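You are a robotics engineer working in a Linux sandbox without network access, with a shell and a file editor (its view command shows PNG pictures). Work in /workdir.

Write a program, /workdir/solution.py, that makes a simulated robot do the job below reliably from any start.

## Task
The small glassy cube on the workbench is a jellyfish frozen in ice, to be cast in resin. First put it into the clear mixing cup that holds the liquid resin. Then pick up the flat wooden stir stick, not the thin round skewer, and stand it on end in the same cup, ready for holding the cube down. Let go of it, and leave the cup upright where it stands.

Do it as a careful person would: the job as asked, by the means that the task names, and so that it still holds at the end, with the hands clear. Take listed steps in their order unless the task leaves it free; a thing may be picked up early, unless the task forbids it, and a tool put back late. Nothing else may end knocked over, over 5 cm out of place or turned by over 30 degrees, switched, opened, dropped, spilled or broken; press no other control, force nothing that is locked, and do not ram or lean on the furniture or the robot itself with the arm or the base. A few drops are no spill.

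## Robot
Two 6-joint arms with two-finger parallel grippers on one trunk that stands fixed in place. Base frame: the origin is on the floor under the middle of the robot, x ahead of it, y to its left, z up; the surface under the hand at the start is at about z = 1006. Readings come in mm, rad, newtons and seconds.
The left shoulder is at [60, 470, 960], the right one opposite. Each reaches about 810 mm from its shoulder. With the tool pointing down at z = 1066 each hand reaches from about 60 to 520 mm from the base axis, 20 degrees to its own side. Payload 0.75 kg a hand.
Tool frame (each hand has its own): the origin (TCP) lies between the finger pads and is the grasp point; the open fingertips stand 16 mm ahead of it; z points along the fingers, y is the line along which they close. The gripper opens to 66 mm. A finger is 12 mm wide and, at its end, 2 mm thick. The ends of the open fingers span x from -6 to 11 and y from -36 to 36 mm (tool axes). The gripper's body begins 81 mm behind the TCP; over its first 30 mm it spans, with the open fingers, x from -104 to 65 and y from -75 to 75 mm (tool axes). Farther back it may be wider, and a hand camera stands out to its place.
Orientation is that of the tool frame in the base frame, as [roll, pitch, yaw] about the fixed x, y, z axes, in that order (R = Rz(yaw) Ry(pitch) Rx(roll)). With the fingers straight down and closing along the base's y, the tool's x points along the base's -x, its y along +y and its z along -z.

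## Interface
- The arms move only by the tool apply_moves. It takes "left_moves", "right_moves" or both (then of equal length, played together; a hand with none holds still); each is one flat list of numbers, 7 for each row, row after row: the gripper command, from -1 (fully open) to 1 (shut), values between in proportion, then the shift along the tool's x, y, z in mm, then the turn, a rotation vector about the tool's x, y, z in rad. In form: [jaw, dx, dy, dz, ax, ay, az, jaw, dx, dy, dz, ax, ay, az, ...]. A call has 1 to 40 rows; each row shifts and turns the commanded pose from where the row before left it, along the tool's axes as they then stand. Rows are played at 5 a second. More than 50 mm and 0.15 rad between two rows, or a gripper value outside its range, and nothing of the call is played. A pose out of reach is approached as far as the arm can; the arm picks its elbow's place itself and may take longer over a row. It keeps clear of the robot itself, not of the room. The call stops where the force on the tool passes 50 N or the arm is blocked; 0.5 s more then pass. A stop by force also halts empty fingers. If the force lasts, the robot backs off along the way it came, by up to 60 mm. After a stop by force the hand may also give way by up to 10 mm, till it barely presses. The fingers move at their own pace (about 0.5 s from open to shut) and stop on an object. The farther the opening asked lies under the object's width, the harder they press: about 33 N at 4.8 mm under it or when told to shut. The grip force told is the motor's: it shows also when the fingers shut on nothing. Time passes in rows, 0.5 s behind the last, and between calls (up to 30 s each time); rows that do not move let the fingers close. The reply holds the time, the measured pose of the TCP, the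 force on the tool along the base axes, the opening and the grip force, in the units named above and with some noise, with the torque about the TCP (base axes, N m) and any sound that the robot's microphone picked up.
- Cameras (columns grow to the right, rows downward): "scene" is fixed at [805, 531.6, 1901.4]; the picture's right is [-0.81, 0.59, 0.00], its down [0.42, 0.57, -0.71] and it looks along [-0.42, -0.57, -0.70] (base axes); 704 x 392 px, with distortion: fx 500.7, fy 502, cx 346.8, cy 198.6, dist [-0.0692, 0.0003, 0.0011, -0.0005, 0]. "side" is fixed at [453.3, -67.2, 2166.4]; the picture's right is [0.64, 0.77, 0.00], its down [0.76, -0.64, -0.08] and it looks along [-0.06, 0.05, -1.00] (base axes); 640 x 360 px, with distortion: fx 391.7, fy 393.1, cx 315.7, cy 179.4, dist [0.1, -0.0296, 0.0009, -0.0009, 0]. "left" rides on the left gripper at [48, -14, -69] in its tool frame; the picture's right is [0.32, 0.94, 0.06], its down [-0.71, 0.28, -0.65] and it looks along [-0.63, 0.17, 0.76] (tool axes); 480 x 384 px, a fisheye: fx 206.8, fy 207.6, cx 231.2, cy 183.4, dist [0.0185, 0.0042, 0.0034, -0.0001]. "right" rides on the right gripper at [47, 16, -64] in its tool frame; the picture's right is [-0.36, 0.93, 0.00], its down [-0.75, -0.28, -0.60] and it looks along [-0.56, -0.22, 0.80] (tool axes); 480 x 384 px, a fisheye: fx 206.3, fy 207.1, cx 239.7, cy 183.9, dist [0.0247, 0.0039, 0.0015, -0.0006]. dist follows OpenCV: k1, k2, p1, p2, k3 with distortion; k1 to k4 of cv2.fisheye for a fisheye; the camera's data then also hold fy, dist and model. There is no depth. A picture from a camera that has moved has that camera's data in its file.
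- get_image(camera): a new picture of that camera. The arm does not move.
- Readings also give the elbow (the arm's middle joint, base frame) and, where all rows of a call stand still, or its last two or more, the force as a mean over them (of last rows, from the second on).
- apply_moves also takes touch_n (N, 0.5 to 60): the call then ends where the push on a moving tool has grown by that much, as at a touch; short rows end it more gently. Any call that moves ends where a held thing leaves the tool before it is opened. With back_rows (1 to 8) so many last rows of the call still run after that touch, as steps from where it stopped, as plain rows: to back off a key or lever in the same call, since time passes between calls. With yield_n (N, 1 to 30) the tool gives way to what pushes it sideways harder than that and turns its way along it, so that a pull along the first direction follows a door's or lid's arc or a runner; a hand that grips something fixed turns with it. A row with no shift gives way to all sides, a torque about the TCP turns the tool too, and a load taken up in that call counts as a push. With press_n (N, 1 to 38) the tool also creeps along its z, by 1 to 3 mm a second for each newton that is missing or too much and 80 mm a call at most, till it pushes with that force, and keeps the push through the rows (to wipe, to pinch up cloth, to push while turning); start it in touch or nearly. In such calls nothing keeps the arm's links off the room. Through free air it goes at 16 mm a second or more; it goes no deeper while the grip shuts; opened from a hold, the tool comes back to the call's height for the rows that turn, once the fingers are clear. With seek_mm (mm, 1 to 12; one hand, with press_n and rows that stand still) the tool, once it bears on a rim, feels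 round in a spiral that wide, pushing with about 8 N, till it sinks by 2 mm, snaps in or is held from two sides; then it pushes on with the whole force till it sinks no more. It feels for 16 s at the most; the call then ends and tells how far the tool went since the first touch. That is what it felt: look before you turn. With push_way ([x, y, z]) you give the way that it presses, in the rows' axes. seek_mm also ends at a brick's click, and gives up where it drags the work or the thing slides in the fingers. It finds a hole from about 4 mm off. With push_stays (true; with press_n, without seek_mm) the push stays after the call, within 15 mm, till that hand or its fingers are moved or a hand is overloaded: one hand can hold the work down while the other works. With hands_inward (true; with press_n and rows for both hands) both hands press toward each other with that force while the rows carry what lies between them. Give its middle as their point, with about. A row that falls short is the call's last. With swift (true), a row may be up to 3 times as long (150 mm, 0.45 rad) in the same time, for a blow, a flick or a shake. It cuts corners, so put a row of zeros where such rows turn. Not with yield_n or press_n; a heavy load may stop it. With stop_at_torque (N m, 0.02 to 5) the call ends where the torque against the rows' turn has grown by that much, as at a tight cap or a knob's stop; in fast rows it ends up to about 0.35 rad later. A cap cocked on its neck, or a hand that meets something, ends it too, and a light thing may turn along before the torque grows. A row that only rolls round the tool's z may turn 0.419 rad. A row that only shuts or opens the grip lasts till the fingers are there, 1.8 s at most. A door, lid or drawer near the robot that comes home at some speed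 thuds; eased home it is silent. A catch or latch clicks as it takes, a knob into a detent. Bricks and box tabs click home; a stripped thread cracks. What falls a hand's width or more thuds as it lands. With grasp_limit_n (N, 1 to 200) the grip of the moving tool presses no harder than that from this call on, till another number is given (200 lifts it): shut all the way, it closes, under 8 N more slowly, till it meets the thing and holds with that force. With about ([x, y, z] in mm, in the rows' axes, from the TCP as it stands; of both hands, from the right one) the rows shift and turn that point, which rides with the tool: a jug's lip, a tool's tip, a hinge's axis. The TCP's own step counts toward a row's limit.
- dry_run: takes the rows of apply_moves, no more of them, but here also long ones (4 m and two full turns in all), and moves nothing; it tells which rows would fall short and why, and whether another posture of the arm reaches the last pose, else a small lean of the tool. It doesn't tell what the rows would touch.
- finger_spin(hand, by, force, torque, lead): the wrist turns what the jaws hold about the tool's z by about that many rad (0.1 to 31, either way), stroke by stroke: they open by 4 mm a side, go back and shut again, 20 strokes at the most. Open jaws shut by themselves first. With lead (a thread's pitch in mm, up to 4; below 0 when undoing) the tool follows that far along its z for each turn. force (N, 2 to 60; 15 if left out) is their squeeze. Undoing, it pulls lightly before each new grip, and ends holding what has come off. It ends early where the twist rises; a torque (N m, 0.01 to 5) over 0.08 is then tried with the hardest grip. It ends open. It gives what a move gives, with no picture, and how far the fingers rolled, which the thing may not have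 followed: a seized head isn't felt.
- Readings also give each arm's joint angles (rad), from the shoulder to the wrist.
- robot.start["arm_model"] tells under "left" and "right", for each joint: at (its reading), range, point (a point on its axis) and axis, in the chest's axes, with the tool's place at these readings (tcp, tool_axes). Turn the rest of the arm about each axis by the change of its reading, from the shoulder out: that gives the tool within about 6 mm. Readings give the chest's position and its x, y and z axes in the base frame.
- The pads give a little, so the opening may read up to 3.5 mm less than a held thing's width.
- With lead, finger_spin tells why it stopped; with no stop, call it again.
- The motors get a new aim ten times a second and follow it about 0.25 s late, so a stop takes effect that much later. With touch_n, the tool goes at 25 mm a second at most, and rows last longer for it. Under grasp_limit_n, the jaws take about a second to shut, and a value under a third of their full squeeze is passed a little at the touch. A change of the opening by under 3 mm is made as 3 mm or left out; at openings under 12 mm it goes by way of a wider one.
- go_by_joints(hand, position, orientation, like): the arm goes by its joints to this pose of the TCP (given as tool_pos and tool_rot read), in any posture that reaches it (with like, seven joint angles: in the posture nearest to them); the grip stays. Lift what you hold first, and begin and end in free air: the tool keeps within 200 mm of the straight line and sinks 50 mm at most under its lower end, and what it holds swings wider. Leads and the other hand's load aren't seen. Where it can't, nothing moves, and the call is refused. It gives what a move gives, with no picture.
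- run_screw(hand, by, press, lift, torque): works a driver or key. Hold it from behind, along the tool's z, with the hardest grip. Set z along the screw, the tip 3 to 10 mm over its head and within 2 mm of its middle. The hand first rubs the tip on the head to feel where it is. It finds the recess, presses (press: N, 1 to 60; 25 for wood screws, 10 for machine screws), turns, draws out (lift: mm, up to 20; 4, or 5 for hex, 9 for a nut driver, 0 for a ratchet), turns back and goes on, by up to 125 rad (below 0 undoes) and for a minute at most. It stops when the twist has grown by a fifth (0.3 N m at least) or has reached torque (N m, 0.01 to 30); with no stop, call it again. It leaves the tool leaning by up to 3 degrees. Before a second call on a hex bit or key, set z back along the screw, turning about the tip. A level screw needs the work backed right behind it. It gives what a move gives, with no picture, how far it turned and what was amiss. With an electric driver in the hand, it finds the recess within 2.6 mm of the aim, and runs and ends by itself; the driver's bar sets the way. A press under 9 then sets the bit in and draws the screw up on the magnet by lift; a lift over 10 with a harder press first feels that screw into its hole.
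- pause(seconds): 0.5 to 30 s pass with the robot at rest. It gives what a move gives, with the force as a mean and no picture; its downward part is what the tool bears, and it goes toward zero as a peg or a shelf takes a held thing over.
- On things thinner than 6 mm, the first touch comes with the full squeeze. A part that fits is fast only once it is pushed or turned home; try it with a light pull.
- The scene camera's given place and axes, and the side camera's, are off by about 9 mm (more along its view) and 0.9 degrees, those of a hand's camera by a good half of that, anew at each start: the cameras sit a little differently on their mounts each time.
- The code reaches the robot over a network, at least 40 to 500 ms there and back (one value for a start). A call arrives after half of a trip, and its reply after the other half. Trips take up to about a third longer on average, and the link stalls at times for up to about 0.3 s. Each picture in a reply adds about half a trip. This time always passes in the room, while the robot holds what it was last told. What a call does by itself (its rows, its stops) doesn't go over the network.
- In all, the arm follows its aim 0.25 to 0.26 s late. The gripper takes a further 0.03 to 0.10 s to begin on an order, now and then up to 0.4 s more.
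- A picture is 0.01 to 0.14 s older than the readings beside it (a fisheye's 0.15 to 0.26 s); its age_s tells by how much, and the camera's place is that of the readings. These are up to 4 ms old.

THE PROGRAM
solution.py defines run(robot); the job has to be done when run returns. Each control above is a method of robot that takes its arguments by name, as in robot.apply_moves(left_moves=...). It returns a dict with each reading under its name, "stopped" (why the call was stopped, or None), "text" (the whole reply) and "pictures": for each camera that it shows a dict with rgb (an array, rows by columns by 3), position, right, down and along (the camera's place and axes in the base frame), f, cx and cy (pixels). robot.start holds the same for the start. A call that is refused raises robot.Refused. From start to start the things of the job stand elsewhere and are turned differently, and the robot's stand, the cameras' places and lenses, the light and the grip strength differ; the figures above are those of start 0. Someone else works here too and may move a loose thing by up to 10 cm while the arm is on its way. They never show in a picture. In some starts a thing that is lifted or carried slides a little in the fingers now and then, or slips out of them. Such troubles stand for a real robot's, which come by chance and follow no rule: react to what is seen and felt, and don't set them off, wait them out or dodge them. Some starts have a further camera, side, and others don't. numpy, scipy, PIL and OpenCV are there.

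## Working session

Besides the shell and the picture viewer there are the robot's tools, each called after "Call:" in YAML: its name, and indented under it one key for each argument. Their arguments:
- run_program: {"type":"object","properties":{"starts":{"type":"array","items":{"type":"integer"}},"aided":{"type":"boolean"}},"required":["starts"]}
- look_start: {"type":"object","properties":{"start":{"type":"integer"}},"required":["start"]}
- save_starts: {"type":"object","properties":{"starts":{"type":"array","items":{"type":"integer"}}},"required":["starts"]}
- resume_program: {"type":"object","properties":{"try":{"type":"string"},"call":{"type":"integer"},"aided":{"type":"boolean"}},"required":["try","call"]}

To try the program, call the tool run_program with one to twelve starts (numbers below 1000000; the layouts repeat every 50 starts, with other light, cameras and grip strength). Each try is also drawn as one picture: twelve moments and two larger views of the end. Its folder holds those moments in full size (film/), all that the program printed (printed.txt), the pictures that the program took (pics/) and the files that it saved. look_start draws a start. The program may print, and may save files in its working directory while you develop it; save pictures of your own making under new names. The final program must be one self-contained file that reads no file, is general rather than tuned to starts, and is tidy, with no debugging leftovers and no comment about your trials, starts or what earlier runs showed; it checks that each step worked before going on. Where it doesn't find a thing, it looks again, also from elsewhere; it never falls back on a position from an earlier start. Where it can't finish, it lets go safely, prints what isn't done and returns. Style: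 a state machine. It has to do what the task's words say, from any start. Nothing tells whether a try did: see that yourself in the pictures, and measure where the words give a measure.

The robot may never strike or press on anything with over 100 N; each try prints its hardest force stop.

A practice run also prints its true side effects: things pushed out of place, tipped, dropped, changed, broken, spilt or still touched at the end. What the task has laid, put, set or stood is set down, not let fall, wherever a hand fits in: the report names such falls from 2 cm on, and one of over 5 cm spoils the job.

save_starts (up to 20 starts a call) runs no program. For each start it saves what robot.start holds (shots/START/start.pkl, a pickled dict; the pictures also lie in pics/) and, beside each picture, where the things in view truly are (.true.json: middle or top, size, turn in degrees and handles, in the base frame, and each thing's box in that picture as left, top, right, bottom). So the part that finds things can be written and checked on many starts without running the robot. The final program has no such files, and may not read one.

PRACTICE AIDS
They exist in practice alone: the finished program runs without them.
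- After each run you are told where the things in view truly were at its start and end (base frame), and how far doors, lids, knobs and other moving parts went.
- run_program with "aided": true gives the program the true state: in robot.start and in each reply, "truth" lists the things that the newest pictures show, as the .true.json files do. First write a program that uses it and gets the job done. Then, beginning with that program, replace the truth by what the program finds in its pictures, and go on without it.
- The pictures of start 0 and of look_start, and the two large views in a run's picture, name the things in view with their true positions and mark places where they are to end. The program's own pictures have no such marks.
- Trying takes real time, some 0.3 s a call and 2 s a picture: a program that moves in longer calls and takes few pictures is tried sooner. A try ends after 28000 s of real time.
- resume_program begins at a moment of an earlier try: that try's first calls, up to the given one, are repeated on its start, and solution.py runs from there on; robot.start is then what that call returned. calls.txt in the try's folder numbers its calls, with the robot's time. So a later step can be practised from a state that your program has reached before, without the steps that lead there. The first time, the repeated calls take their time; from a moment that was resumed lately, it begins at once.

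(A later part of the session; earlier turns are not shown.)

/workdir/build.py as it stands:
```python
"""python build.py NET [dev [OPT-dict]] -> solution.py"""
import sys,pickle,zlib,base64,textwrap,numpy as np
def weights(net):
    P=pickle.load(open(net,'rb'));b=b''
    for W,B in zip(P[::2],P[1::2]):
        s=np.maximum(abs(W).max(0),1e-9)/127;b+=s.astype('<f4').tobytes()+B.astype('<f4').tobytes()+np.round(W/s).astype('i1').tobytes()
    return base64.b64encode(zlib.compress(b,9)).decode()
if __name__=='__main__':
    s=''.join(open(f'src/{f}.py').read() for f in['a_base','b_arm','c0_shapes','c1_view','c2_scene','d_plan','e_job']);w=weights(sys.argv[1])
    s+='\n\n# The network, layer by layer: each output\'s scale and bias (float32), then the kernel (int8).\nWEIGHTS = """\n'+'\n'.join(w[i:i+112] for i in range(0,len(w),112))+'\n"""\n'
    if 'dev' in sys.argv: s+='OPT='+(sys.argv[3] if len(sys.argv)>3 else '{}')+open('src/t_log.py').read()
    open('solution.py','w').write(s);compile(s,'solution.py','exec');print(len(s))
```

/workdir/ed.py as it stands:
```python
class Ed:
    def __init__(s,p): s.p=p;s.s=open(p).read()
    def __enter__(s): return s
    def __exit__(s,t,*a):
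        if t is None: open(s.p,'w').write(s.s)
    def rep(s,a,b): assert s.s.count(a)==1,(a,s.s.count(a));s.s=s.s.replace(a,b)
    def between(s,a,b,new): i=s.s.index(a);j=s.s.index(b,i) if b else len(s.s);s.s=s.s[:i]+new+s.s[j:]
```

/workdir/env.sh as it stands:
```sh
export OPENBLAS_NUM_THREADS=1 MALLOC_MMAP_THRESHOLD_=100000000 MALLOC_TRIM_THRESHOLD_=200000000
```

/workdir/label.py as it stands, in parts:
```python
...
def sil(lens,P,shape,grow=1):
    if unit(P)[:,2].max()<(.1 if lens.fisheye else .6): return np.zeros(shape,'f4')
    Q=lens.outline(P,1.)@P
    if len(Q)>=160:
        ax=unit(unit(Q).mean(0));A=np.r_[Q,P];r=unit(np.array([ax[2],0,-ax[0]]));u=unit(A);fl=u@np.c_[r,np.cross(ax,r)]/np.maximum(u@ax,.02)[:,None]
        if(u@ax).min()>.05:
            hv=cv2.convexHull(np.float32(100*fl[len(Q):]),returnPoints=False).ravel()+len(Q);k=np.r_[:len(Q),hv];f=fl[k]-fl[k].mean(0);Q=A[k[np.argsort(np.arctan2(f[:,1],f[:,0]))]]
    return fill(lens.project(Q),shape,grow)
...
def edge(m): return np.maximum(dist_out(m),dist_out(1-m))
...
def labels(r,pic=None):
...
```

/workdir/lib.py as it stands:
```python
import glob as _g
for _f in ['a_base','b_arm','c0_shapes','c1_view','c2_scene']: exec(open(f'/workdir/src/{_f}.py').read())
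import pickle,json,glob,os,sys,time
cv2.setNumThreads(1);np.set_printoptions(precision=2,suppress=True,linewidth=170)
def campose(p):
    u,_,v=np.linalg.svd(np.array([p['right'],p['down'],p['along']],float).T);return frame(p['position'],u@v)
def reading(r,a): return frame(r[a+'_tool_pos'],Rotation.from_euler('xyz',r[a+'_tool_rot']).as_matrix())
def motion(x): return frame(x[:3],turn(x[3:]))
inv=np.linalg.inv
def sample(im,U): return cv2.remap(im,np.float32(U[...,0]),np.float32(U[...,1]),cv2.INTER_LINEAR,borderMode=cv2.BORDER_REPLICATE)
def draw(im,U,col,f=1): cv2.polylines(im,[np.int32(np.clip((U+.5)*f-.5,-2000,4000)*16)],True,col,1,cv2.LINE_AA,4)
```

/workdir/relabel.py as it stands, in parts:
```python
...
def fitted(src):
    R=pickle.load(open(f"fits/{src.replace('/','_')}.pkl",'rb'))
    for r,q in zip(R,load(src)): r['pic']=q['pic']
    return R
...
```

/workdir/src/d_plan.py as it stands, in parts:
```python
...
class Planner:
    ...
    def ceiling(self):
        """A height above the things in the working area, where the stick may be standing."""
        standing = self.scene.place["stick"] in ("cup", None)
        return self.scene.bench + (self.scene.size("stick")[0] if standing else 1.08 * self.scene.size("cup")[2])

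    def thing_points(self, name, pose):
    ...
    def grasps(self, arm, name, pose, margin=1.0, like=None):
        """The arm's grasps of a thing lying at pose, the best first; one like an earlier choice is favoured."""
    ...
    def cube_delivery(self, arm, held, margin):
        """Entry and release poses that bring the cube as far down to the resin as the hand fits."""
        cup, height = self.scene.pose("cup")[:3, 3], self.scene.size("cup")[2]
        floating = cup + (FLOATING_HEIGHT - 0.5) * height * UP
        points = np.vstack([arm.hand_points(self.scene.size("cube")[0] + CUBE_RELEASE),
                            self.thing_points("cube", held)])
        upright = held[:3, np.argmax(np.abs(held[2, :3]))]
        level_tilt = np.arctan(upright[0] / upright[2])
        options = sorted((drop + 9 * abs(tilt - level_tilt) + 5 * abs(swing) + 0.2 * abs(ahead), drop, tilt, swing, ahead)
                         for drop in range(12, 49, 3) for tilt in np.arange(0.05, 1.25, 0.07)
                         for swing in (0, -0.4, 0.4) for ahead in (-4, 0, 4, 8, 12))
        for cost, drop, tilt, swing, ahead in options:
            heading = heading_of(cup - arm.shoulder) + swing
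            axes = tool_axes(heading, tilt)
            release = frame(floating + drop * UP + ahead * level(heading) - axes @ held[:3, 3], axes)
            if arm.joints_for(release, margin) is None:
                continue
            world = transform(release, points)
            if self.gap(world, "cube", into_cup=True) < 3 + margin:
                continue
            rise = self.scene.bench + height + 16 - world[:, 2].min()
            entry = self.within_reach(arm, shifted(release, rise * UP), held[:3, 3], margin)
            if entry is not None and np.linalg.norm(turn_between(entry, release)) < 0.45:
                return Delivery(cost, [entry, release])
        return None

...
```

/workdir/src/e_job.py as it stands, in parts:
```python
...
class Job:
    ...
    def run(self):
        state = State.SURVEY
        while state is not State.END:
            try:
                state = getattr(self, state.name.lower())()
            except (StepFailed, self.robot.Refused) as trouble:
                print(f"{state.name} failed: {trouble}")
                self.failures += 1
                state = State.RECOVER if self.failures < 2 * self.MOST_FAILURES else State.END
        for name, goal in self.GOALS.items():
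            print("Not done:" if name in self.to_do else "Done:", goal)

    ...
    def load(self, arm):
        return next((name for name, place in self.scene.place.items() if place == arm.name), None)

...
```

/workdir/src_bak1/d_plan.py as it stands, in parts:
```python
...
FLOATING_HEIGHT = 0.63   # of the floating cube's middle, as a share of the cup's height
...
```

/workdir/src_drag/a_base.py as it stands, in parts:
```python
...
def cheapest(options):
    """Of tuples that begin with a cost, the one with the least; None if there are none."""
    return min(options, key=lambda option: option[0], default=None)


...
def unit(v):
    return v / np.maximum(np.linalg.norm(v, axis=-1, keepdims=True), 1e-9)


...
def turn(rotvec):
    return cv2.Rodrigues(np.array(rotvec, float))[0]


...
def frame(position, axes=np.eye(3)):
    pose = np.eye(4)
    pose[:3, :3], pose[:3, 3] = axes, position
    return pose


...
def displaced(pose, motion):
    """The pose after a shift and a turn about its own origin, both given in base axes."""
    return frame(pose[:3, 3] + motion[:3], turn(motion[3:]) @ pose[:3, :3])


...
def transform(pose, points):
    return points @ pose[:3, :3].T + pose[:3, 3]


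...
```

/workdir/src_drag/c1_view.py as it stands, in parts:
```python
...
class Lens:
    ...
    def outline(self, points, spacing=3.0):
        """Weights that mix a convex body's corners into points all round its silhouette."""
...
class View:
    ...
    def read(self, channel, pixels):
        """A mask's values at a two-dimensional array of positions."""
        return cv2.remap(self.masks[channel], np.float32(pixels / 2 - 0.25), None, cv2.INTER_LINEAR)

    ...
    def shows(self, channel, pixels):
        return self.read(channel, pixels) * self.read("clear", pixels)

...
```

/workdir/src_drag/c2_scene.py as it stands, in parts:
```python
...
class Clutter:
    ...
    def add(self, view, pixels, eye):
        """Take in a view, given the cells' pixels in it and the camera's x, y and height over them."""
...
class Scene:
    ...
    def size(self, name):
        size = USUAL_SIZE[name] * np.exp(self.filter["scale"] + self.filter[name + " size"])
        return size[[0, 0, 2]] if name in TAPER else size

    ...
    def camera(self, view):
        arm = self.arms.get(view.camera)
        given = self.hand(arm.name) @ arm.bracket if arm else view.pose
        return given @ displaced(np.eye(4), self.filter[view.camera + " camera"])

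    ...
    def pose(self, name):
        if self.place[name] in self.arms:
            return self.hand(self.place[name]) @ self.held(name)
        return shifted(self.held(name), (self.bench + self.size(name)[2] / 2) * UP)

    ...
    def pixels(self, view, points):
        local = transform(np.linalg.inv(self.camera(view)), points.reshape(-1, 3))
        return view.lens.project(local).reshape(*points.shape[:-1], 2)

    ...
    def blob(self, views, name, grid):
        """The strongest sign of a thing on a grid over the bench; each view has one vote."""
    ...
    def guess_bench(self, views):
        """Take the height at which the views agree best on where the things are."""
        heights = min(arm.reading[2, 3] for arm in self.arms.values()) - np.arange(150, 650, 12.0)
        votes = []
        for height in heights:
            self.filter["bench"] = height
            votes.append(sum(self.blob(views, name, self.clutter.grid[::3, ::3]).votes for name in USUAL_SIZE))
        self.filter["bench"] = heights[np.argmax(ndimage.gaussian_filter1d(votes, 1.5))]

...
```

View /workdir/v/a.png

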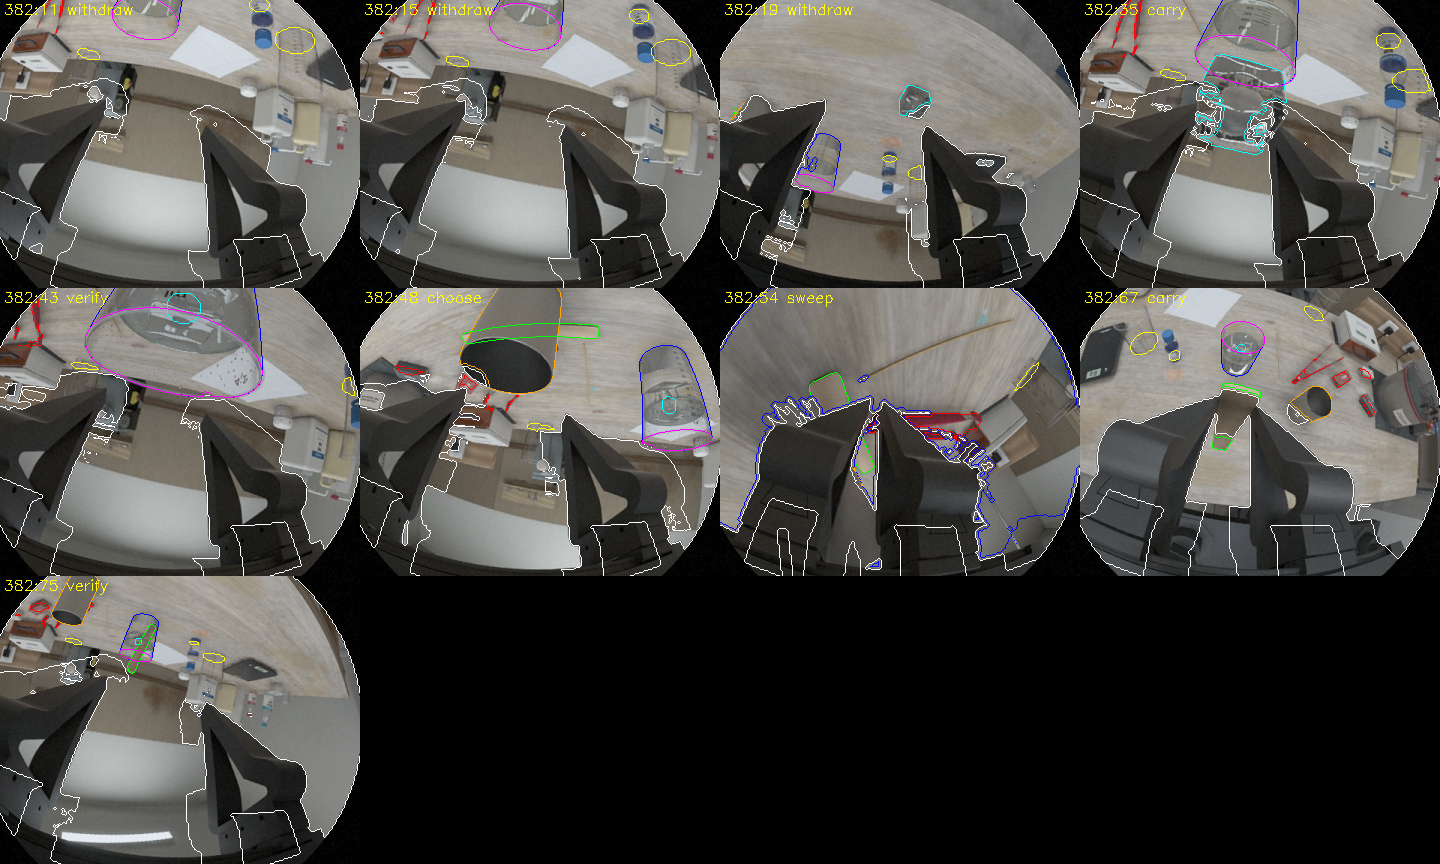

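```bash
cd /workdir && . ./env.sh && pkill -f train.py; sed -n 90,140p label.py; python - <<'EOF'
from relabel import *
R=fitted('runs/035_start382');r=R[54];C=inv(r['pose'])
for n,t in r['things'].items():
    P=transform(C@t['pose'],SHAPES[n]*t['size']);print(n,t['known'],t['place'],P.mean(0).round(),unit(P)[:,2].min().round(2),unit(P)[:,2].max().round(2))
Y,W=labels(r);print((Y*(W>0)).mean((0,1)).round(),W.mean((0,1)).round())
for f in sorted(glob.glob('data/*.pkl')):
    for i,d in enumerate(pickle.load(open(f,'rb'))):
        h,w=d['shape'];L=np.frombuffer(zlib.decompress(d['lab']),'u1').reshape(4,h,w,4)[:,::4,::4];Y=np.concatenate(L[:2],2);W=np.concatenate(L[2:],2);a=((Y>128)&(W>0)).mean((0,1));a[5]=0
        if a.max()>.3: print(f[5:-4],i,d['cam'],d['tag'],a.round(2))
EOF
```

```text
        else: S[n]=np.float32(D@unit(c)>np.sqrt(max(1-((t['size'].max()*(.8 if n!='stick' else .53))/np.linalg.norm(c))**2,0)));Z[n]=np.linalg.norm(c)+60
    for n in('cube','stick','cup','mouth','tin'):
        b='cup' if n=='mouth' else n;i=IX[n]
        if b not in r['things']: W[...,i]=0;continue
        t=r['things'][b];T=C@t['pose'];d=np.linalg.norm(T[:3,3]);m=S[b] if n==b else sil(lens,transform(T,SHAPES[n]*t['size']),sh)
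        bd=t.get('band',r['band']);band=f*(bd[0]+bd[1]/max(d-t['size'].max()/3,60))
        if n=='cube' and t['place']=='cup':
            a=np.arccos(np.clip(D@unit(T[:3,3]),-1,1));m=np.float32(a*f<f*13/d-band);Y[...,i]=m;W[...,i]=np.maximum(m*.5,(a*f>f*45/d+band))
        elif not t['known']: W[...,i]=~grow(m,band+3)
        else:
            Y[...,i]=m
            if n!='tin' and 'tin' in S: W[...,i]=np.where((S['tin']>.5)&(Z['tin']<Z[b])&grow(m,6),.2,1)
            if band: W[...,i]=np.where(edge(m)>band,1,.03+.03*m)
            if n in('cube','stick') and t['place']!='bench':
                cu=r['things']['cup'];P=transform(t['pose'],SHAPES[n]*t['size']);low=P[P[:,2].argmin()]-cu['pose'][:3,3]
                if np.hypot(*low[:2])<55 and low[2]<.3*cu['size'][2]:
                    liquid=sil(lens,transform(C@cu['pose'],np.r_[ring(.4,-.5),ring(.48,.25)]*cu['size']),sh);W[...,i]*=np.where(grow(liquid,band+1),.0 if band else .03,1)
        if n==b and t['known'] and not band:
            front=(m>.1)&(Z[b]<depth-3);wh[front&(hid>.1)]=0
        W[...,i]*=np.where(grow((hid>.4)&(depth<Z[b]+3),2),np.where(grow(m,band+25),0,.3),1)
    Y[...,IX['hidden']]=hid;W[...,IX['hidden']]=wh
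    # clutter footprints, 15 mm over the bench
    Dw=D@np.float32(r['pose'][:3,:3].T);tt=(r['bench']+15-r['pose'][2,3])/np.minimum(Dw[...,2],-1e-3);X=r['pose'][:2,3]+tt[...,None]*Dw[...,:2];seen=(Dw[...,2]<-.12)&(tt<1800)&(tt>0)
    G=np.zeros((500,800),'u1');gp=lambda p:np.int32(np.round([(p[...,1]+1000)/2.5,p[...,0]/2.5])).T
    names=[t['name'] for t in r['clutter']]
    if 'tongs' in names and names.count('spare mixing cup')==2 and 'blue dye bottle' in names:
        P=np.vstack([ring(120,0)+t['pose'][:3,3] for t in r['things'].values() if t['place']=='bench']+[ring(30+t['size'][0]/2,0)+t['centre'] for t in r['clutter'] if t['name'] in('tongs','sanding block','spare mixing cup','blue dye bottle','hard felt polishing block')])
        cv2.fillConvexPoly(G,cv2.convexHull(gp(P)),1)
    zone=seen&(sample(G,np.stack([(X[...,1]+1000)/2.5,X[...,0]/2.5],-1))>0);low=np.zeros(sh,'f4');tall=low.copy();wl=np.ones(sh,'f4')
    for t in r['clutter']:
        n=t['name'];a=np.array(t['size'])/2
        if n.endswith('cap') or 'skewer' in n or np.linalg.norm(np.array(t['centre'][:2])-[450,0])>900: continue
        L=(X-t['centre'][:2])@turn(np.radians(t['yaw'])*UP)[:2,:2]
        e=np.hypot(L[...,0],L[...,1])-a[0] if any(k in n for k in('cup','bottle','beaker')) else np.maximum(abs(L[...,0])-a[0],abs(L[...,1])-a[1])
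        if n=='tongs':
            box=seen&(e<14+14*np.hypot(Dw[...,0],Dw[...,1])/np.maximum(-Dw[...,2],.1))
            if box.any():
                q=np.log((small[...,0]+6)/(small[...,1]+6));red=box&(q-np.percentile(q[box],25)>.42)
                hinge=box&(e<4)&(g<.55)&grow(red,4)
                k=int(np.clip(f*14/np.median(tt[box]),1,41))|1;m=cv2.morphologyEx(np.uint8(red|hinge),cv2.MORPH_CLOSE,cv2.getStructuringElement(cv2.MORPH_ELLIPSE,(k,k)))>0
                low=np.maximum(low,m);wl[seen&(e<3)&~m]=.1
        elif a[2]>20: tall=np.maximum(tall,seen&(e<0))
        else: low=np.maximum(low,seen&(e<0))
        zone|=seen&(e<12)
    for n,m,w in(('low',low,wl),('tall',tall,1)):
        w=w*(zone&~grow((hid>.4)&(depth<tt),3))
        for b,t in r['things'].items():
            if b=='tin' or t['place']!='bench' or b=='cube': w=w*np.where(S[b]>.5,np.where(grow(m,6),0,1),1)
        if rough: w=w*0
        Y[...,IX[n]]=m;W[...,IX[n]]=w
    return np.uint8(Y*255+.5),np.uint8(W*255+.5)
cube False cup [ 30. -51. -27.] -0.8 0.08
cup True bench [ 20. -56. -27.] -0.99 0.38
stick True bench [-40.  11. 190.] 0.84 0.98
tin True bench [-58.  68. 142.] 0.58 0.96
[  0.   4. 141.   0.   0.  87.   3.   0.] [175. 172. 141. 175. 162. 144. 103. 104.]
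runs_010_start80 36 right sweep [0.   0.06 0.   0.   0.53 0.   0.   0.  ]
runs_011_start4 41 left in [0.09 0.   0.38 0.38 0.02 0.   0.01 0.01]
runs_012_start15 40 right at [0.07 0.   0.69 0.   0.   0.   0.   0.  ]
runs_013_start30 37 right low [0.   0.01 0.61 0.   0.02 0.   0.04 0.  ]
runs_013_start30 38 right sweep [0.   0.01 0.61 0.   0.01 0.   0.03 0.  ]
runs_013_start30 39 right sweep [0.   0.01 0.61 0.   0.   0.   0.03 0.  ]
runs_024_start230 38 right sweep [0.   0.02 0.52 0.   0.   0.   0.03 0.  ]
runs_028_start204 21 left insert [0.1  0.   0.42 0.42 0.02 0.   0.01 0.01]
runs_028_start204 22 left insert [0.01 0.   0.4  0.4  0.02 0.   0.01 0.01]
runs_035_start380 50 right sweep [0.   0.02 0.65 0.   0.   0.   0.04 0.  ]
runs_035_start382 54 left sweep [0.   0.01 0.56 0.   0.   0.   0.01 0.  ]
```

```bash
cd /workdir && . ./env.sh && python - <<'EOF'
from ed import Ed
with Ed('label.py') as e: e.rep("if unit(P)[:,2].max()<(.1 if lens.fisheye else .6):","if unit(P)[:,2].max()<(.1 if lens.fisheye else .6) or unit(P)[:,2].min()<-.9:")
EOF
python relabel.py nets/r2.pkl pack runs/010_start80 runs/012_start15 runs/013_start30 runs/024_start230 runs/035_start380 runs/035_start382 runs/037_start430 runs/037_start434 2>&1 | tail -3; python - <<'EOF'
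from relabel import *
for s in '010_start80 012_start15 013_start30 024_start230 035_start380 035_start382 037_start430 037_start434'.split():
    f=f'data/runs_{s}.pkl';D=pickle.load(open(f,'rb'));keep=[]
    for i,d in enumerate(D):
        h,w=d['shape'];L=np.frombuffer(zlib.decompress(d['lab']),'u1').reshape(4,h,w,4)[:,::4,::4];Y=np.concatenate(L[:2],2);W=np.concatenate(L[2:],2);a=((Y>128)&(W>0)).mean((0,1));a[5]=0
        if a.max()>.45: print(f[5:-4],i,d['cam'],d['tag'],a.round(2))
        else: keep.append(d)
    pickle.dump(keep,open(f,'wb'))
EOF
(nohup python train.py nets/r3.pkl 26000 0.009 nets/r2.pkl > train3.log 2>&1 &) ; grep -E "^[A-Z]{4,}" runs/037_start430/out.txt | tr '\n' ';' | cut -c1-900; awk 'length>110 {print FILENAME": "FNR": "length}' src/[a-e]*.py | wc -l
```

```text
SURVEY 0 t 0.0 cpu 0.3;WITHDRAW 0 t 0.0 cpu 0.3;CHOOSE 9 t 13.1 cpu 2.2;APPROACH 9 t 13.1 cpu 3.2;GRIP 30 t 38.6 cpu 8.5;LIFT 42 t 57.8 cpu 10.2;CARRY 50 t 64.5 cpu 11.3;INSERT 62 t 76.1 cpu 13.5;RETREAT 72 t 92.9 cpu 13.5;VERIFY 73 t 93.9 cpu 13.5;CHOOSE 78 t 95.1 cpu 14.2;DRAG 89 t 104.9 cpu 15.8;CHOOSE 130 t 156.2 cpu 22.2;DRAG 141 t 165.9 cpu 23.7;CHOOSE 176 t 212.2 cpu 35.0;APPROACH 187 t 222.2 cpu 36.8;GRIP 208 t 243.8 cpu 39.4;LIFT 231 t 271.3 cpu 40.4;CARRY 243 t 282.6 cpu 41.3;INSERT 258 t 300.6 cpu 43.0;RETREAT 272 t 324.7 cpu 43.0;WATCH 275 t 334.2 cpu 43.1;CHOOSE 694 t 818.6 cpu 48.3;WITHDRAW 694 t 818.6 cpu 48.3;
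16
```

```bash
cd /workdir && sed -n '/^WATCH/,$p' runs/037_start430/out.txt | cut -c1-2900; for f in runs/02[7-9]*/out.txt runs/03*/out.txt; do awk -v f=$f '/^WATCH [0-9]/{t=$4;w=1} /^CHOOSE/{if(w){printf "%s:%d ", substr(f,6,length(f)-13), $4-t; w=0}}' $f; done | tr ' ' '\n' | awk -F: '$2>30' | tr '\n' ' '
```

```text
WATCH 275 t 334.2 cpu 43.1
 7.3/0.43! 7.5/0.43! 3.4/0.38! 5.7/0.39! 4.5/0.37! 3.6/0.36! 8.2/0.43! 6.4/0.38! 5.0/0.39! 2.5/0.36 6.2/0.34! 5.1/0.42! 9.3/0.41! 9.1/0.43! 7.4/0.43! 4.0/0.38! 3.8/0.39! 5.4/0.41! 4.9/0.38! 3.3/0.36! 7.6/0.41! 4.5/0.36! 4.8/0.38! 5.4/0.35! 3.4/0.35! 5.0/0.39! 4.9/0.40! 4.9/0.40! 4.8/0.41! 5.7/0.42! 4.3/0.39! 4.1/0.37! 1.6/0.32 4.4/0.28! 7.0/0.44! 12.3/0.45! 5.8/0.39! 4.6/0.39! 1.9/0.34 5.4/0.30! 5.3/0.40! 9.2/0.46! 10.2/0.44! 2.4/0.35 15.8/0.32! 7.2/0.42! 5.4/0.41! 4.3/0.40! 5.2/0.40! 5.0/0.39! 5.0/0.40! 5.7/0.43! 3.6/0.38! 4.9/0.41! 4.8/0.35! 4.3/0.38! 6.0/0.39! 4.2/0.36! 7.8/0.46! 6.0/0.43! 4.0/0.38! 4.9/0.39! 4.9/0.37! 4.0/0.41! 6.6/0.43! 2.5/0.35 9.5/0.40! 5.1/0.39! 5.0/0.37! 2.8/0.36 1.5/0.28 4.9/0.38! 7.6/0.41! 4.9/0.40! 4.9/0.38! 4.9/0.37! 4.1/0.39! 3.8/0.37! 6.2/0.40! 7.1/0.47! 3.9/0.40! 5.8/0.41! 2.3/0.35 6.2/0.33! 5.7/0.37! 9.3/0.45! 10.1/0.44! 7.9/0.46! 6.0/0.41! 5.7/0.40! 1.5/0.37 5.1/0.30! 4.9/0.36! 3.5/0.36! 7.1/0.43! 5.8/0.39! 4.5/0.38! 5.2/0.37! 8.6/0.44! 9.8/0.41! 8.3/0.47! 5.8/0.42! 3.4/0.37! 5.1/0.38! 4.9/0.36! 6.5/0.41! 11.1/0.46! 4.9/0.38! 4.8/0.38! 2.6/0.37 8.0/0.34! 2.6/0.36 1.1/0.25 4.8/0.37! 9.7/0.46! 12.0/0.47! 6.2/0.43! 5.2/0.42! 4.5/0.38! 5.2/0.39! 1.9/0.35 5.2/0.31! 4.4/0.37! 7.4/0.45! 3.1/0.36! 6.3/0.41! 4.9/0.36! 4.7/0.39! 6.6/0.42! 7.8/0.43! 8.7/0.43! 5.9/0.40! 4.2/0.38! 5.3/0.39! 4.9/0.37! 6.8/0.40! 5.5/0.37! 7.0/0.38! 1.9/0.36 5.8/0.32! 2.3/0.35 7.2/0.31! 7.1/0.43! 6.4/0.40! 12.8/0.44! 4.4/0.41!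 3.9/0.37! 5.5/0.39! 4.4/0.35! 7.3/0.41!VERIFY 689 t 816.6 cpu 47.7
    in cup cube 2.11 bench 1.03
    in cup stick 3.05 bench 1.0
    look 694 119 cube:D+ cup:+9918[-0.9 -4.1 -0.8] stick:D+ tin:+9969[-1.8 -2.7 -0.5]
CHOOSE 694 t 818.6 cpu 48.3
WITHDRAW 694 t 818.6 cpu 48.3
Done: put the cube into the cup
Done: stand the stir stick in the cup
027_start206:56 028_start210:97 028_start212:288 029_start218:41 029_start219:46 029_start220:89 029_start221:66 029_start226:79 029_start229:38 030_start260:482 030_start263:32 030_start270:375 031_start512355:72 031_start777760:90 031_start999961:165 035_start352:62 035_start368:129 036_start430:62 036_start434:40 037_start430:484 
```

```bash
cd /workdir && awk 'length>110 {print FILENAME":"FNR":"$0}' src/[a-e]*.py; sed -n 128,152p src/c2_scene.py; cat train3.log
```

```text
src/c2_scene.py:248:        slopes = np.average(outline.slopes, axis=0, weights=view.read("clear", outline.pixels[None])[0] + 1e-3)
src/c2_scene.py:258:            errors = np.hypot(0.13 / steepness, 0.3 * outline.pixels_per_mm) * np.hypot(1, 3 * offsets / reach)
src/c2_scene.py:301:            votes.append(sum(self.blob(views, name, self.clutter.grid[::3, ::3]).votes for name in USUAL_SIZE))
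src/c2_scene.py:309:            probes = np.vstack([probes + (FLOATING_HEIGHT + rise) * height * UP for rise in (-0.15, -0.05, 0.05)])
src/c2_scene.py:329:        """Each view that shows the thing where it is thought to be adds to this; each that should, but doesn't, takes away."""
src/c2_scene.py:334:        """Update the estimate by each view that shows the thing about where it was. Tells whether any does."""
src/c2_scene.py:343:        """Let the thing move all at once, if the view gives this much evidence for it. Tells whether it does."""
src/c2_scene.py:357:        """Take the thing as having stayed or moved, whichever suits the views better. Tells whether it shows."""
src/c2_scene.py:371:        """Take the thing to lie at the blob, if its shape fits there. A fallen stick may stand on its edge."""
src/c2_scene.py:420:            self.clutter.add(view, self.pixels(view, self.clutter.grid + plane), self.camera(view)[:3, 3] - plane)
src/d_plan.py:20:        return self.scene.bench + (self.scene.size("stick")[0] if standing else 1.08 * self.scene.size("cup")[2])
src/d_plan.py:204:        """The arm's grasps of a thing lying at pose, the best first; one like an earlier choice is favoured."""
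src/d_plan.py:229:        options = sorted((drop + 9 * abs(tilt - level_tilt) + 5 * abs(swing) + 0.2 * abs(ahead), drop, tilt, swing, ahead)
src/d_plan.py:303:            if options := [g for arm in self.arms.values() for g in self.grasps(arm, name, pose, margin, like)]:
src/d_plan.py:315:            after = self.grasps(arm, "stick", frame(pose[:3, 3], turn(sense * angle * UP) @ pose[:3, :3]), 2.0)
src/e_job.py:186:                  for arm in self.arms.values() for ahead, inward in ((300, 380), (480, 330), (550, 0), (300, 0))]
        self.last_joints = {name: arm.joints for name, arm in arms.items()}
        # The joints' offsets turn a hand in any posture, but shift it only as it leaves the first one.
        self.zeroed = {name: np.r_[arm.jacobian[:3], np.zeros((3, 6))] for name, arm in arms.items()}
        shoulders = np.array([arm.shoulder[:2] for arm in arms.values()])
        self.clutter = Clutter(shoulders.min(0) + [60, -400], shoulders.max(0) + [850, 400])
        self.place, self.axes = dict.fromkeys(USUAL_SIZE), {}
        self.spots = []   # where things have been seen to lie, so the bench is known to be
        self.released, self.fallen = set(), set()

    # ---- the estimate

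    @property
    def bench(self):
        return self.filter["bench"][0]

    def size(self, name):
        size = USUAL_SIZE[name] * np.exp(self.filter["scale"] + self.filter[name + " size"])
        return size[[0, 0, 2]] if name in TAPER else size

    def hand(self, name):
        arm = self.arms[name]
        motion = (arm.jacobian - self.zeroed[name]) @ self.filter[name + " joints"]
        return displaced(arm.reading, motion + self.filter[name])

    def camera(self, view):
8190 pictures 204472 weights
```

```bash
cd /workdir && . ./env.sh && cat > /tmp/e2.py <<'EOF'
from ed import Ed
with Ed('src/c2_scene.py') as e:
    e.rep('''        slopes = np.average(outline.slopes, axis=0, weights=view.read("clear", outline.pixels[None])[0] + 1e-3)
''','''        clear = view.read("clear", outline.pixels[None])[0]
        slopes = np.average(outline.slopes, axis=0, weights=clear + 1e-3)
''')
    e.rep('''            errors = np.hypot(0.13 / steepness, 0.3 * outline.pixels_per_mm) * np.hypot(1, 3 * offsets / reach)
''','''            errors = np.hypot(0.13 / steepness, 0.3 * outline.pixels_per_mm)
            errors *= np.hypot(1, 3 * offsets / reach)   # a far edge may well be the wrong one
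''')
    e.rep('''        votes = []
        for height in heights:
            self.filter["bench"] = height
            votes.append(sum(self.blob(views, name, self.clutter.grid[::3, ::3]).votes for name in USUAL_SIZE))
''','''        grid, votes = self.clutter.grid[::3, ::3], []
        for height in heights:
            self.filter["bench"] = height
            votes.append(sum(self.blob(views, name, grid).votes for name in USUAL_SIZE))
''')
    e.rep('''            probes = np.vstack([probes + (FLOATING_HEIGHT + rise) * height * UP for rise in (-0.15, -0.05, 0.05)])
''','''            probes = np.vstack([probes + (FLOATING_HEIGHT + rise) * height * UP
                                for rise in (-0.15, -0.05, 0.05)])
''')
    e.rep('''"""Each view that shows the thing where it is thought to be adds to this; each that should, but doesn't, takes away."""''',
          '''"""Above zero if the views show the thing where it is thought to be, below if they miss it there."""''')
    e.rep('''"""Update the estimate by each view that shows the thing about where it was. Tells whether any does."""''',
          '''"""Take in each view that shows the thing about where it was. Tells whether any does."""''')
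    e.rep('''"""Let the thing move all at once, if the view gives this much evidence for it. Tells whether it does."""''',
          '''"""Move the thing all at once, if the view gives this much evidence. Tells whether it does."""''')
    e.rep('''"""Take the thing as having stayed or moved, whichever suits the views better. Tells whether it shows."""''',
          '''"""Take the thing to have stayed or moved, as suits the views better. Tells whether it shows."""''')
    e.rep('''"""Take the thing to lie at the blob, if its shape fits there. A fallen stick may stand on its edge."""''',
          '''"""Take the thing to lie at the blob, if its shape fits there. A fallen stick may be on edge."""''')
    e.rep('''            self.clutter.add(view, self.pixels(view, self.clutter.grid + plane), self.camera(view)[:3, 3] - plane)
''','''            pixels = self.pixels(view, self.clutter.grid + plane)
            self.clutter.add(view, pixels, self.camera(view)[:3, 3] - plane)
''')
    e.rep('''        self.spots = []   # where things have been seen to lie, so the bench is known to be
        self.released, self.fallen = set(), set()
''','''        self.spots = []         # where things have been seen to lie, so the bench is known to be
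        self.released = set()   # the things that a hand has let go of in the cup
        self.fallen = set()     # those that have slipped out of a hand
''')
with Ed('src/d_plan.py') as e:
    e.rep('''        standing = self.scene.place["stick"] in ("cup", None)
        return self.scene.bench + (self.scene.size("stick")[0] if standing else 1.08 * self.scene.size("cup")[2])
''','''        if self.scene.place["stick"] in ("cup", None):
            return self.scene.bench + self.scene.size("stick")[0]
        return self.scene.bench + 1.08 * self.scene.size("cup")[2]
''')
    e.rep('''"""The arm's grasps of a thing lying at pose, the best first; one like an earlier choice is favoured."""''',
          '''"""The arm's grasps of a thing at pose, the best first; one like an earlier choice is favoured."""''')
    e.rep('''        options = sorted((drop + 9 * abs(tilt - level_tilt) + 5 * abs(swing) + 0.2 * abs(ahead), drop, tilt, swing, ahead)
                         for drop in range(12, 49, 3) for tilt in np.arange(0.05, 1.25, 0.07)
                         for swing in (0, -0.4, 0.4) for ahead in (-4, 0, 4, 8, 12))
        for cost, drop, tilt, swing, ahead in options:
''','''        options = sorted((above + 9 * abs(tilt - level_tilt) + 5 * abs(swing) + 0.2 * abs(ahead),
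                          above, tilt, swing, ahead)
                         for above in range(12, 49, 3) for tilt in np.arange(0.05, 1.25, 0.07)
                         for swing in (0, -0.4, 0.4) for ahead in (-4, 0, 4, 8, 12))
        for cost, above, tilt, swing, ahead in options:
''')
    e.rep('floating + drop * UP','floating + above * UP')
    e.rep('''            if options := [g for arm in self.arms.values() for g in self.grasps(arm, name, pose, margin, like)]:
                return cheapest(options)
''','''            options = (self.grasps(arm, name, pose, margin, like) for arm in self.arms.values())
            if grasp := cheapest(itertools.chain(*options)):
                return grasp
''')
    e.rep('''            after = self.grasps(arm, "stick", frame(pose[:3, 3], turn(sense * angle * UP) @ pose[:3, :3]), 2.0)
''','''            after = self.grasps(arm, "stick", displaced(pose, np.r_[0, 0, 0, sense * angle * UP]), 2.0)
''')
with Ed('src/e_job.py') as e:
    e.rep('''                  for arm in self.arms.values() for ahead, inward in ((300, 380), (480, 330), (550, 0), (300, 0))]
''','''                  for arm in self.arms.values()
                  for ahead, inward in ((300, 380), (480, 330), (550, 0), (300, 0))]
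''')
    e.rep('except (StepFailed, self.robot.Refused) as trouble','except (StepFailed, self.robot.Refused, np.linalg.LinAlgError) as trouble')
EOF
PYTHONPATH=. python /tmp/e2.py && awk 'length>110 {print FILENAME":"FNR":"$0}' src/[a-e]*.py; python build.py nets/r2.pkl && python -m pyflakes solution.py 2>&1 | head -3; cat train3.log; cat replay.py repsum.py
```

```text
333481
python3.13: No module named pyflakes
8190 pictures 204472 weights
"""python replay.py NET [noside] [v] [src...]: run Scene over logged pictures; compare with the truth-based fits."""
from relabel import *
def replay(src):
    R=fitted(src);arms={};out=[];text=[]
    for r in R:
        if r['cam'] in r['hands'] and r['cam'] not in arms: a=arms[r['cam']]=Arm(NS(start=dict(r['read'],arm_model=MODEL,pictures={r['cam']:r['pic']})),r['cam']);a.take(R[0]['read'])
    R=[r for r in R if r['tag']!='start' and not('noside' in sys.argv and r['cam']=='side')]
    verd=[];votes=[]
    class T(Scene):
        def jump(s,v,n,e): r=Scene.jump(s,v,n,e);verd.extend([(n,'M')]*(r and e>0));return r
        def discover(s,v,n): verd.append((n,'D'));return Scene.discover(s,v,n)
        def follow(s,V,n): r=Scene.follow(s,V,n);verd.append((n,'+-'[not r]+(''.join(str(int(9.99*b)) if a>.2 else '.' for a,b in(v.compare(n,s.silhouette(v,n)) for v in V)) if s.place[n] not in(None,'cup') else '')));return r
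    S=T(arms,{r['cam'] for r in R})
    for _,G in itertools.groupby(R,lambda r:r['read']['t']):
        G=list(G);own=G[0]['cam'];G.sort(key=lambda r:(r['cam'] in arms,r['cam']==own));V=[make_view(r,P) for r in G];r=G[-1];t0=time.process_time()
        for n in('cube','stick'):
            p=r['things'][n]['place']
            if p in arms and S.place[n]=='bench': S.grip(n,arms[p])
            elif p not in arms and S.place[n] in arms: S.place[n]='cup' if p=='cup' else None
        for a in arms.values(): a.take(r['read'])
        verd.clear();target='stick' if r['things']['cube']['place']=='cup' else 'cube';shown=S.observe(V);o=dict(target=target,src=src,i=r['i'],tag=r['tag'],cam=r['cam'],cams=[g['cam'] for g in G],cpu=time.process_time()-t0,bench=S.bench-r['bench'],things={},hand=r['hands'][own]['pose'] if own in arms else None);line=f"{r['i']} {r['tag']} {''.join(g['cam'][:2] for g in G)} b{o['bench']:.1f}"
        for n,t in r['things'].items():
            v=''.join(x for m,x in verd if m==n);d=o['things'][n]=dict(v=v,true=t['place'],place=S.place[n],pose=t['pose']);line+=f' | {n}:{v}'
            if S.place[n] not in(None,'cup'):
                A,B=S.pose(n),t['pose'];d['abs']=(A-B)[:3,3];d['size']=S.size(n)-t['size']
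                if own in arms: A=r['hands'][own]['pose']@inv(S.hand(own))@A
                per={'cube':np.pi/2,'stick':np.pi}.get(n,1e-9);d['rel']=np.r_[(A-B)[:3,3],57*((heading_of(A[:,0])-heading_of(B[:,0])+per/2)%per-per/2)]
                if n=='stick': e=102*np.sign(B[:3,0]@(B-r['hands'][own]['pose'])[:3,3]) if own in arms else 0;dv=e*(A[:3,0]*np.sign(A[:3,0]@B[:3,0])-B[:3,0]);d['far']=d['rel'][:3]+dv;d['near']=(d['rel'][:3]-.8*dv)@B[:3,:3]
                line+=f" {d['rel'].round(1)}"
            elif t['place']=='cup' and S.place['cup']: d['votes']=(S.votes_in_cup(V,n),S.blob(V,n,S.clutter.grid).votes);line+=f" cup{np.round(d['votes'],1)}"
            else: line+=' none'
        out.append(o);text.append(line)
        if r['tag'] in('survey','low'): o['room']={k:v.astype('f2') for k,v in S.clutter.room.items()};o['grid']=S.clutter.grid[0,0]
    if 'v' in sys.argv: print(src,*text,sep='\n',flush=True)
    return out
if __name__=='__main__':
    P=pickle.load(open(sys.argv[1],'rb'))
    with Pool(2) as p: O=p.map(replay,[a for a in sys.argv[2:] if '/' in a] or [s for s in sources() if s[0]=='r'],1)
    pickle.dump(O,open('replay.pkl','wb'))
from lib import *
O=[o for r in pickle.load(open('replay.pkl','rb')) for o in r];np.set_printoptions(precision=1)
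def st(l,A):
    A=np.array(A)
    if len(A): print(f'{l:22s}',len(A),'mean',A.mean(0),'sd',A.std(0),'max',abs(A).max(0))
F=[r[0] for r in pickle.load(open('replay.pkl','rb'))];st('first bench',[[o['bench']] for o in F])
for n in USUAL_SIZE: st('first '+n,[np.r_[o['things'][n]['abs'],o['things'][n]['rel'][3]] for o in F if 'abs' in o['things'].get(n,{})])
for n in('cube','stick'):
    for tag in('high','mid','low','at','held','cupview','entry'):
        L=[o for o in O if o['tag']==tag and o['target']==n];T=[o['things'][n] for o in L]
        st(f'{n} {tag}',[np.r_[t.get('near' if tag in('high','mid','low','at') else 'far',t['rel'][:3]),t['rel'][3]] for t in T if 'rel' in t and '+' in t['v']])
        bad=[(o['src'][5:],o['i'],o['things'][n]['v']) for o in L if '+' not in o['things'][n]['v']]
        if bad: print('    unseen',len(bad),bad[:6])
    st(n+' entry cup',[o['things']['cup']['rel'][:3] for o in L if 'rel' in o['things']['cup']])
    st(n+' entry rel',[o['things'][n].get('far',o['things'][n]['rel'][:3])-o['things']['cup']['rel'][:3] for o in L if 'rel' in o['things']['cup'] and 'rel' in o['things'][n]])
    V=np.array([o['things'][n]['votes'] for o in O if o['tag']=='survey' and 'votes' in o['things'][n] and len(o['cams'])>2]);print('  votes',np.sort(V[:,0])[:8],np.sort(V[:,0]-V[:,1])[:8])
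bad=[(o['src'][5:],o['i'],o['tag'],n,t['v'],t['true'],t['place'],t['abs'].round().tolist() if 'abs' in t else None) for o in O for n,t in o['things'].items() if t['v'] and t['true']!='odd' and(t['place']!=t['true'] or 'rel' in t and '+' in t['v'] and np.linalg.norm(t['rel'][:3])>15)]
print(len(bad),*bad[:25],sep='\n');print('cpu',np.mean([o['cpu'] for o in O]),max(o['cpu'] for o in O))
```

```bash
cd /workdir; sleep 560; cat train3.log; free -m | head -2
```

```text
8190 pictures 204472 weights
1300 156 IoU [71.6 66.8 75.7 69.7 71.7 67.9 65.2 32. ] sq [21.6 23.3 65.  48.1 28.2 79.  39.8 39.5]
2600 309 IoU [72.9 66.5 73.3 64.1 67.5 68.8 63.1 30.7] sq [20.9 22.  77.1 62.3 39.9 84.3 44.  39.5]
3900 461 IoU [69.8 65.9 75.4 70.2 72.2 68.5 65.8 32.7] sq [25.4 21.1 63.4 46.4 30.7 71.6 39.9 38. ]
               total        used        free      shared  buff/cache   available
Mem:            3983        1546        2433          15         258        2437
```

```bash
cd /workdir && while pgrep -f "python train.py" | grep -v $$ >/dev/null && ! grep -q "^26000" train3.log; do sleep 10; done; tail -4 train3.log
```

```text
8190 pictures 204472 weights
1300 156 IoU [71.6 66.8 75.7 69.7 71.7 67.9 65.2 32. ] sq [21.6 23.3 65.  48.1 28.2 79.  39.8 39.5]
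2600 309 IoU [72.9 66.5 73.3 64.1 67.5 68.8 63.1 30.7] sq [20.9 22.  77.1 62.3 39.9 84.3 44.  39.5]
3900 461 IoU [69.8 65.9 75.4 70.2 72.2 68.5 65.8 32.7] sq [25.4 21.1 63.4 46.4 30.7 71.6 39.9 38. ]
```

```bash
cd /workdir && ps aux | grep train.py | head -4 | cut -c1-200; for i in $(seq 400); do grep -q "^26000" train3.log && break; sleep 10; done; tail -4 train3.log
```

```text
agent    11602  0.0  0.0   4324  2668 ?        S    16:53   0:00 grep train.py
Still running in the background as job /tmp/bash_jobs.1000/ae8f3fcbe8f7 (pid 11599).
```

```bash
cd /workdir && . ./env.sh && tail -3 train3.log; python build.py nets/r3.pkl dev "dict(noside=.4)"; cat outs.sh summ.py | head -30
```

```text
23400 2759 IoU [84.2 80.6 85.8 83.1 84.8 82.1 72.4 44. ] sq [11.4  9.2 34.9 23.1 12.7 34.7 29.1 27.6]
24700 2899 IoU [86.2 81.9 86.9 83.3 86.6 81.4 74.8 46.9] sq [ 8.3  7.5 30.4 21.9 10.6 36.2 24.4 25. ]
26000 3056 IoU [85.  82.3 89.2 85.9 86.7 83.  75.2 47.4] sq [ 8.5  7.6 21.6 16.8  9.7 29.5 24.1 23.1]
339970
for d in runs/$1*; do echo -n "== ${d#runs/}: "; grep -v -e '   cube' -e 'stick pitch' -e "^{" -e '   in ' $d/out.txt | cut -c1-${2:-150} | sed -e 's/\.[0-9]*//g' -e 's/  */ /g' | tr '\n' '|'; echo; done
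import json,glob,pickle,os,numpy as np
for s in sorted(int(x) for x in os.listdir('shots')):
    T={}
    for f in glob.glob(f'shots/{s}/pics/*.true.json'):
        cam=f.split('_')[-1].split('.')[0]
        for t in json.load(open(f))['things']:
            d=T.setdefault(t['name'],dict(t,cams=''))
            if 'box' in t: d['cams']+={'scene':'S','side':'D','left':'l','right':'r'}[cam]
    st=pickle.load(open(f'shots/{s}/start.pkl','rb'))
    print(s, list(st['pictures']), st['pictures']['scene']['position'], st['pictures']['scene']['rgb'].shape,st['pictures']['scene']['f'], st['left_tool_pos'], st['right_tool_pos'],st['chest position'])
    for n in ['jellyfish ice cube','mixing cup','stir stick','stick tin']:
        if n in T:
            t=T[n];print('    ',n,t['centre'],t['size'],t['yaw'],t['tilt'],t['foot_top_z'],t['cams'])
        else: print('    ',n,'MISSING')
```

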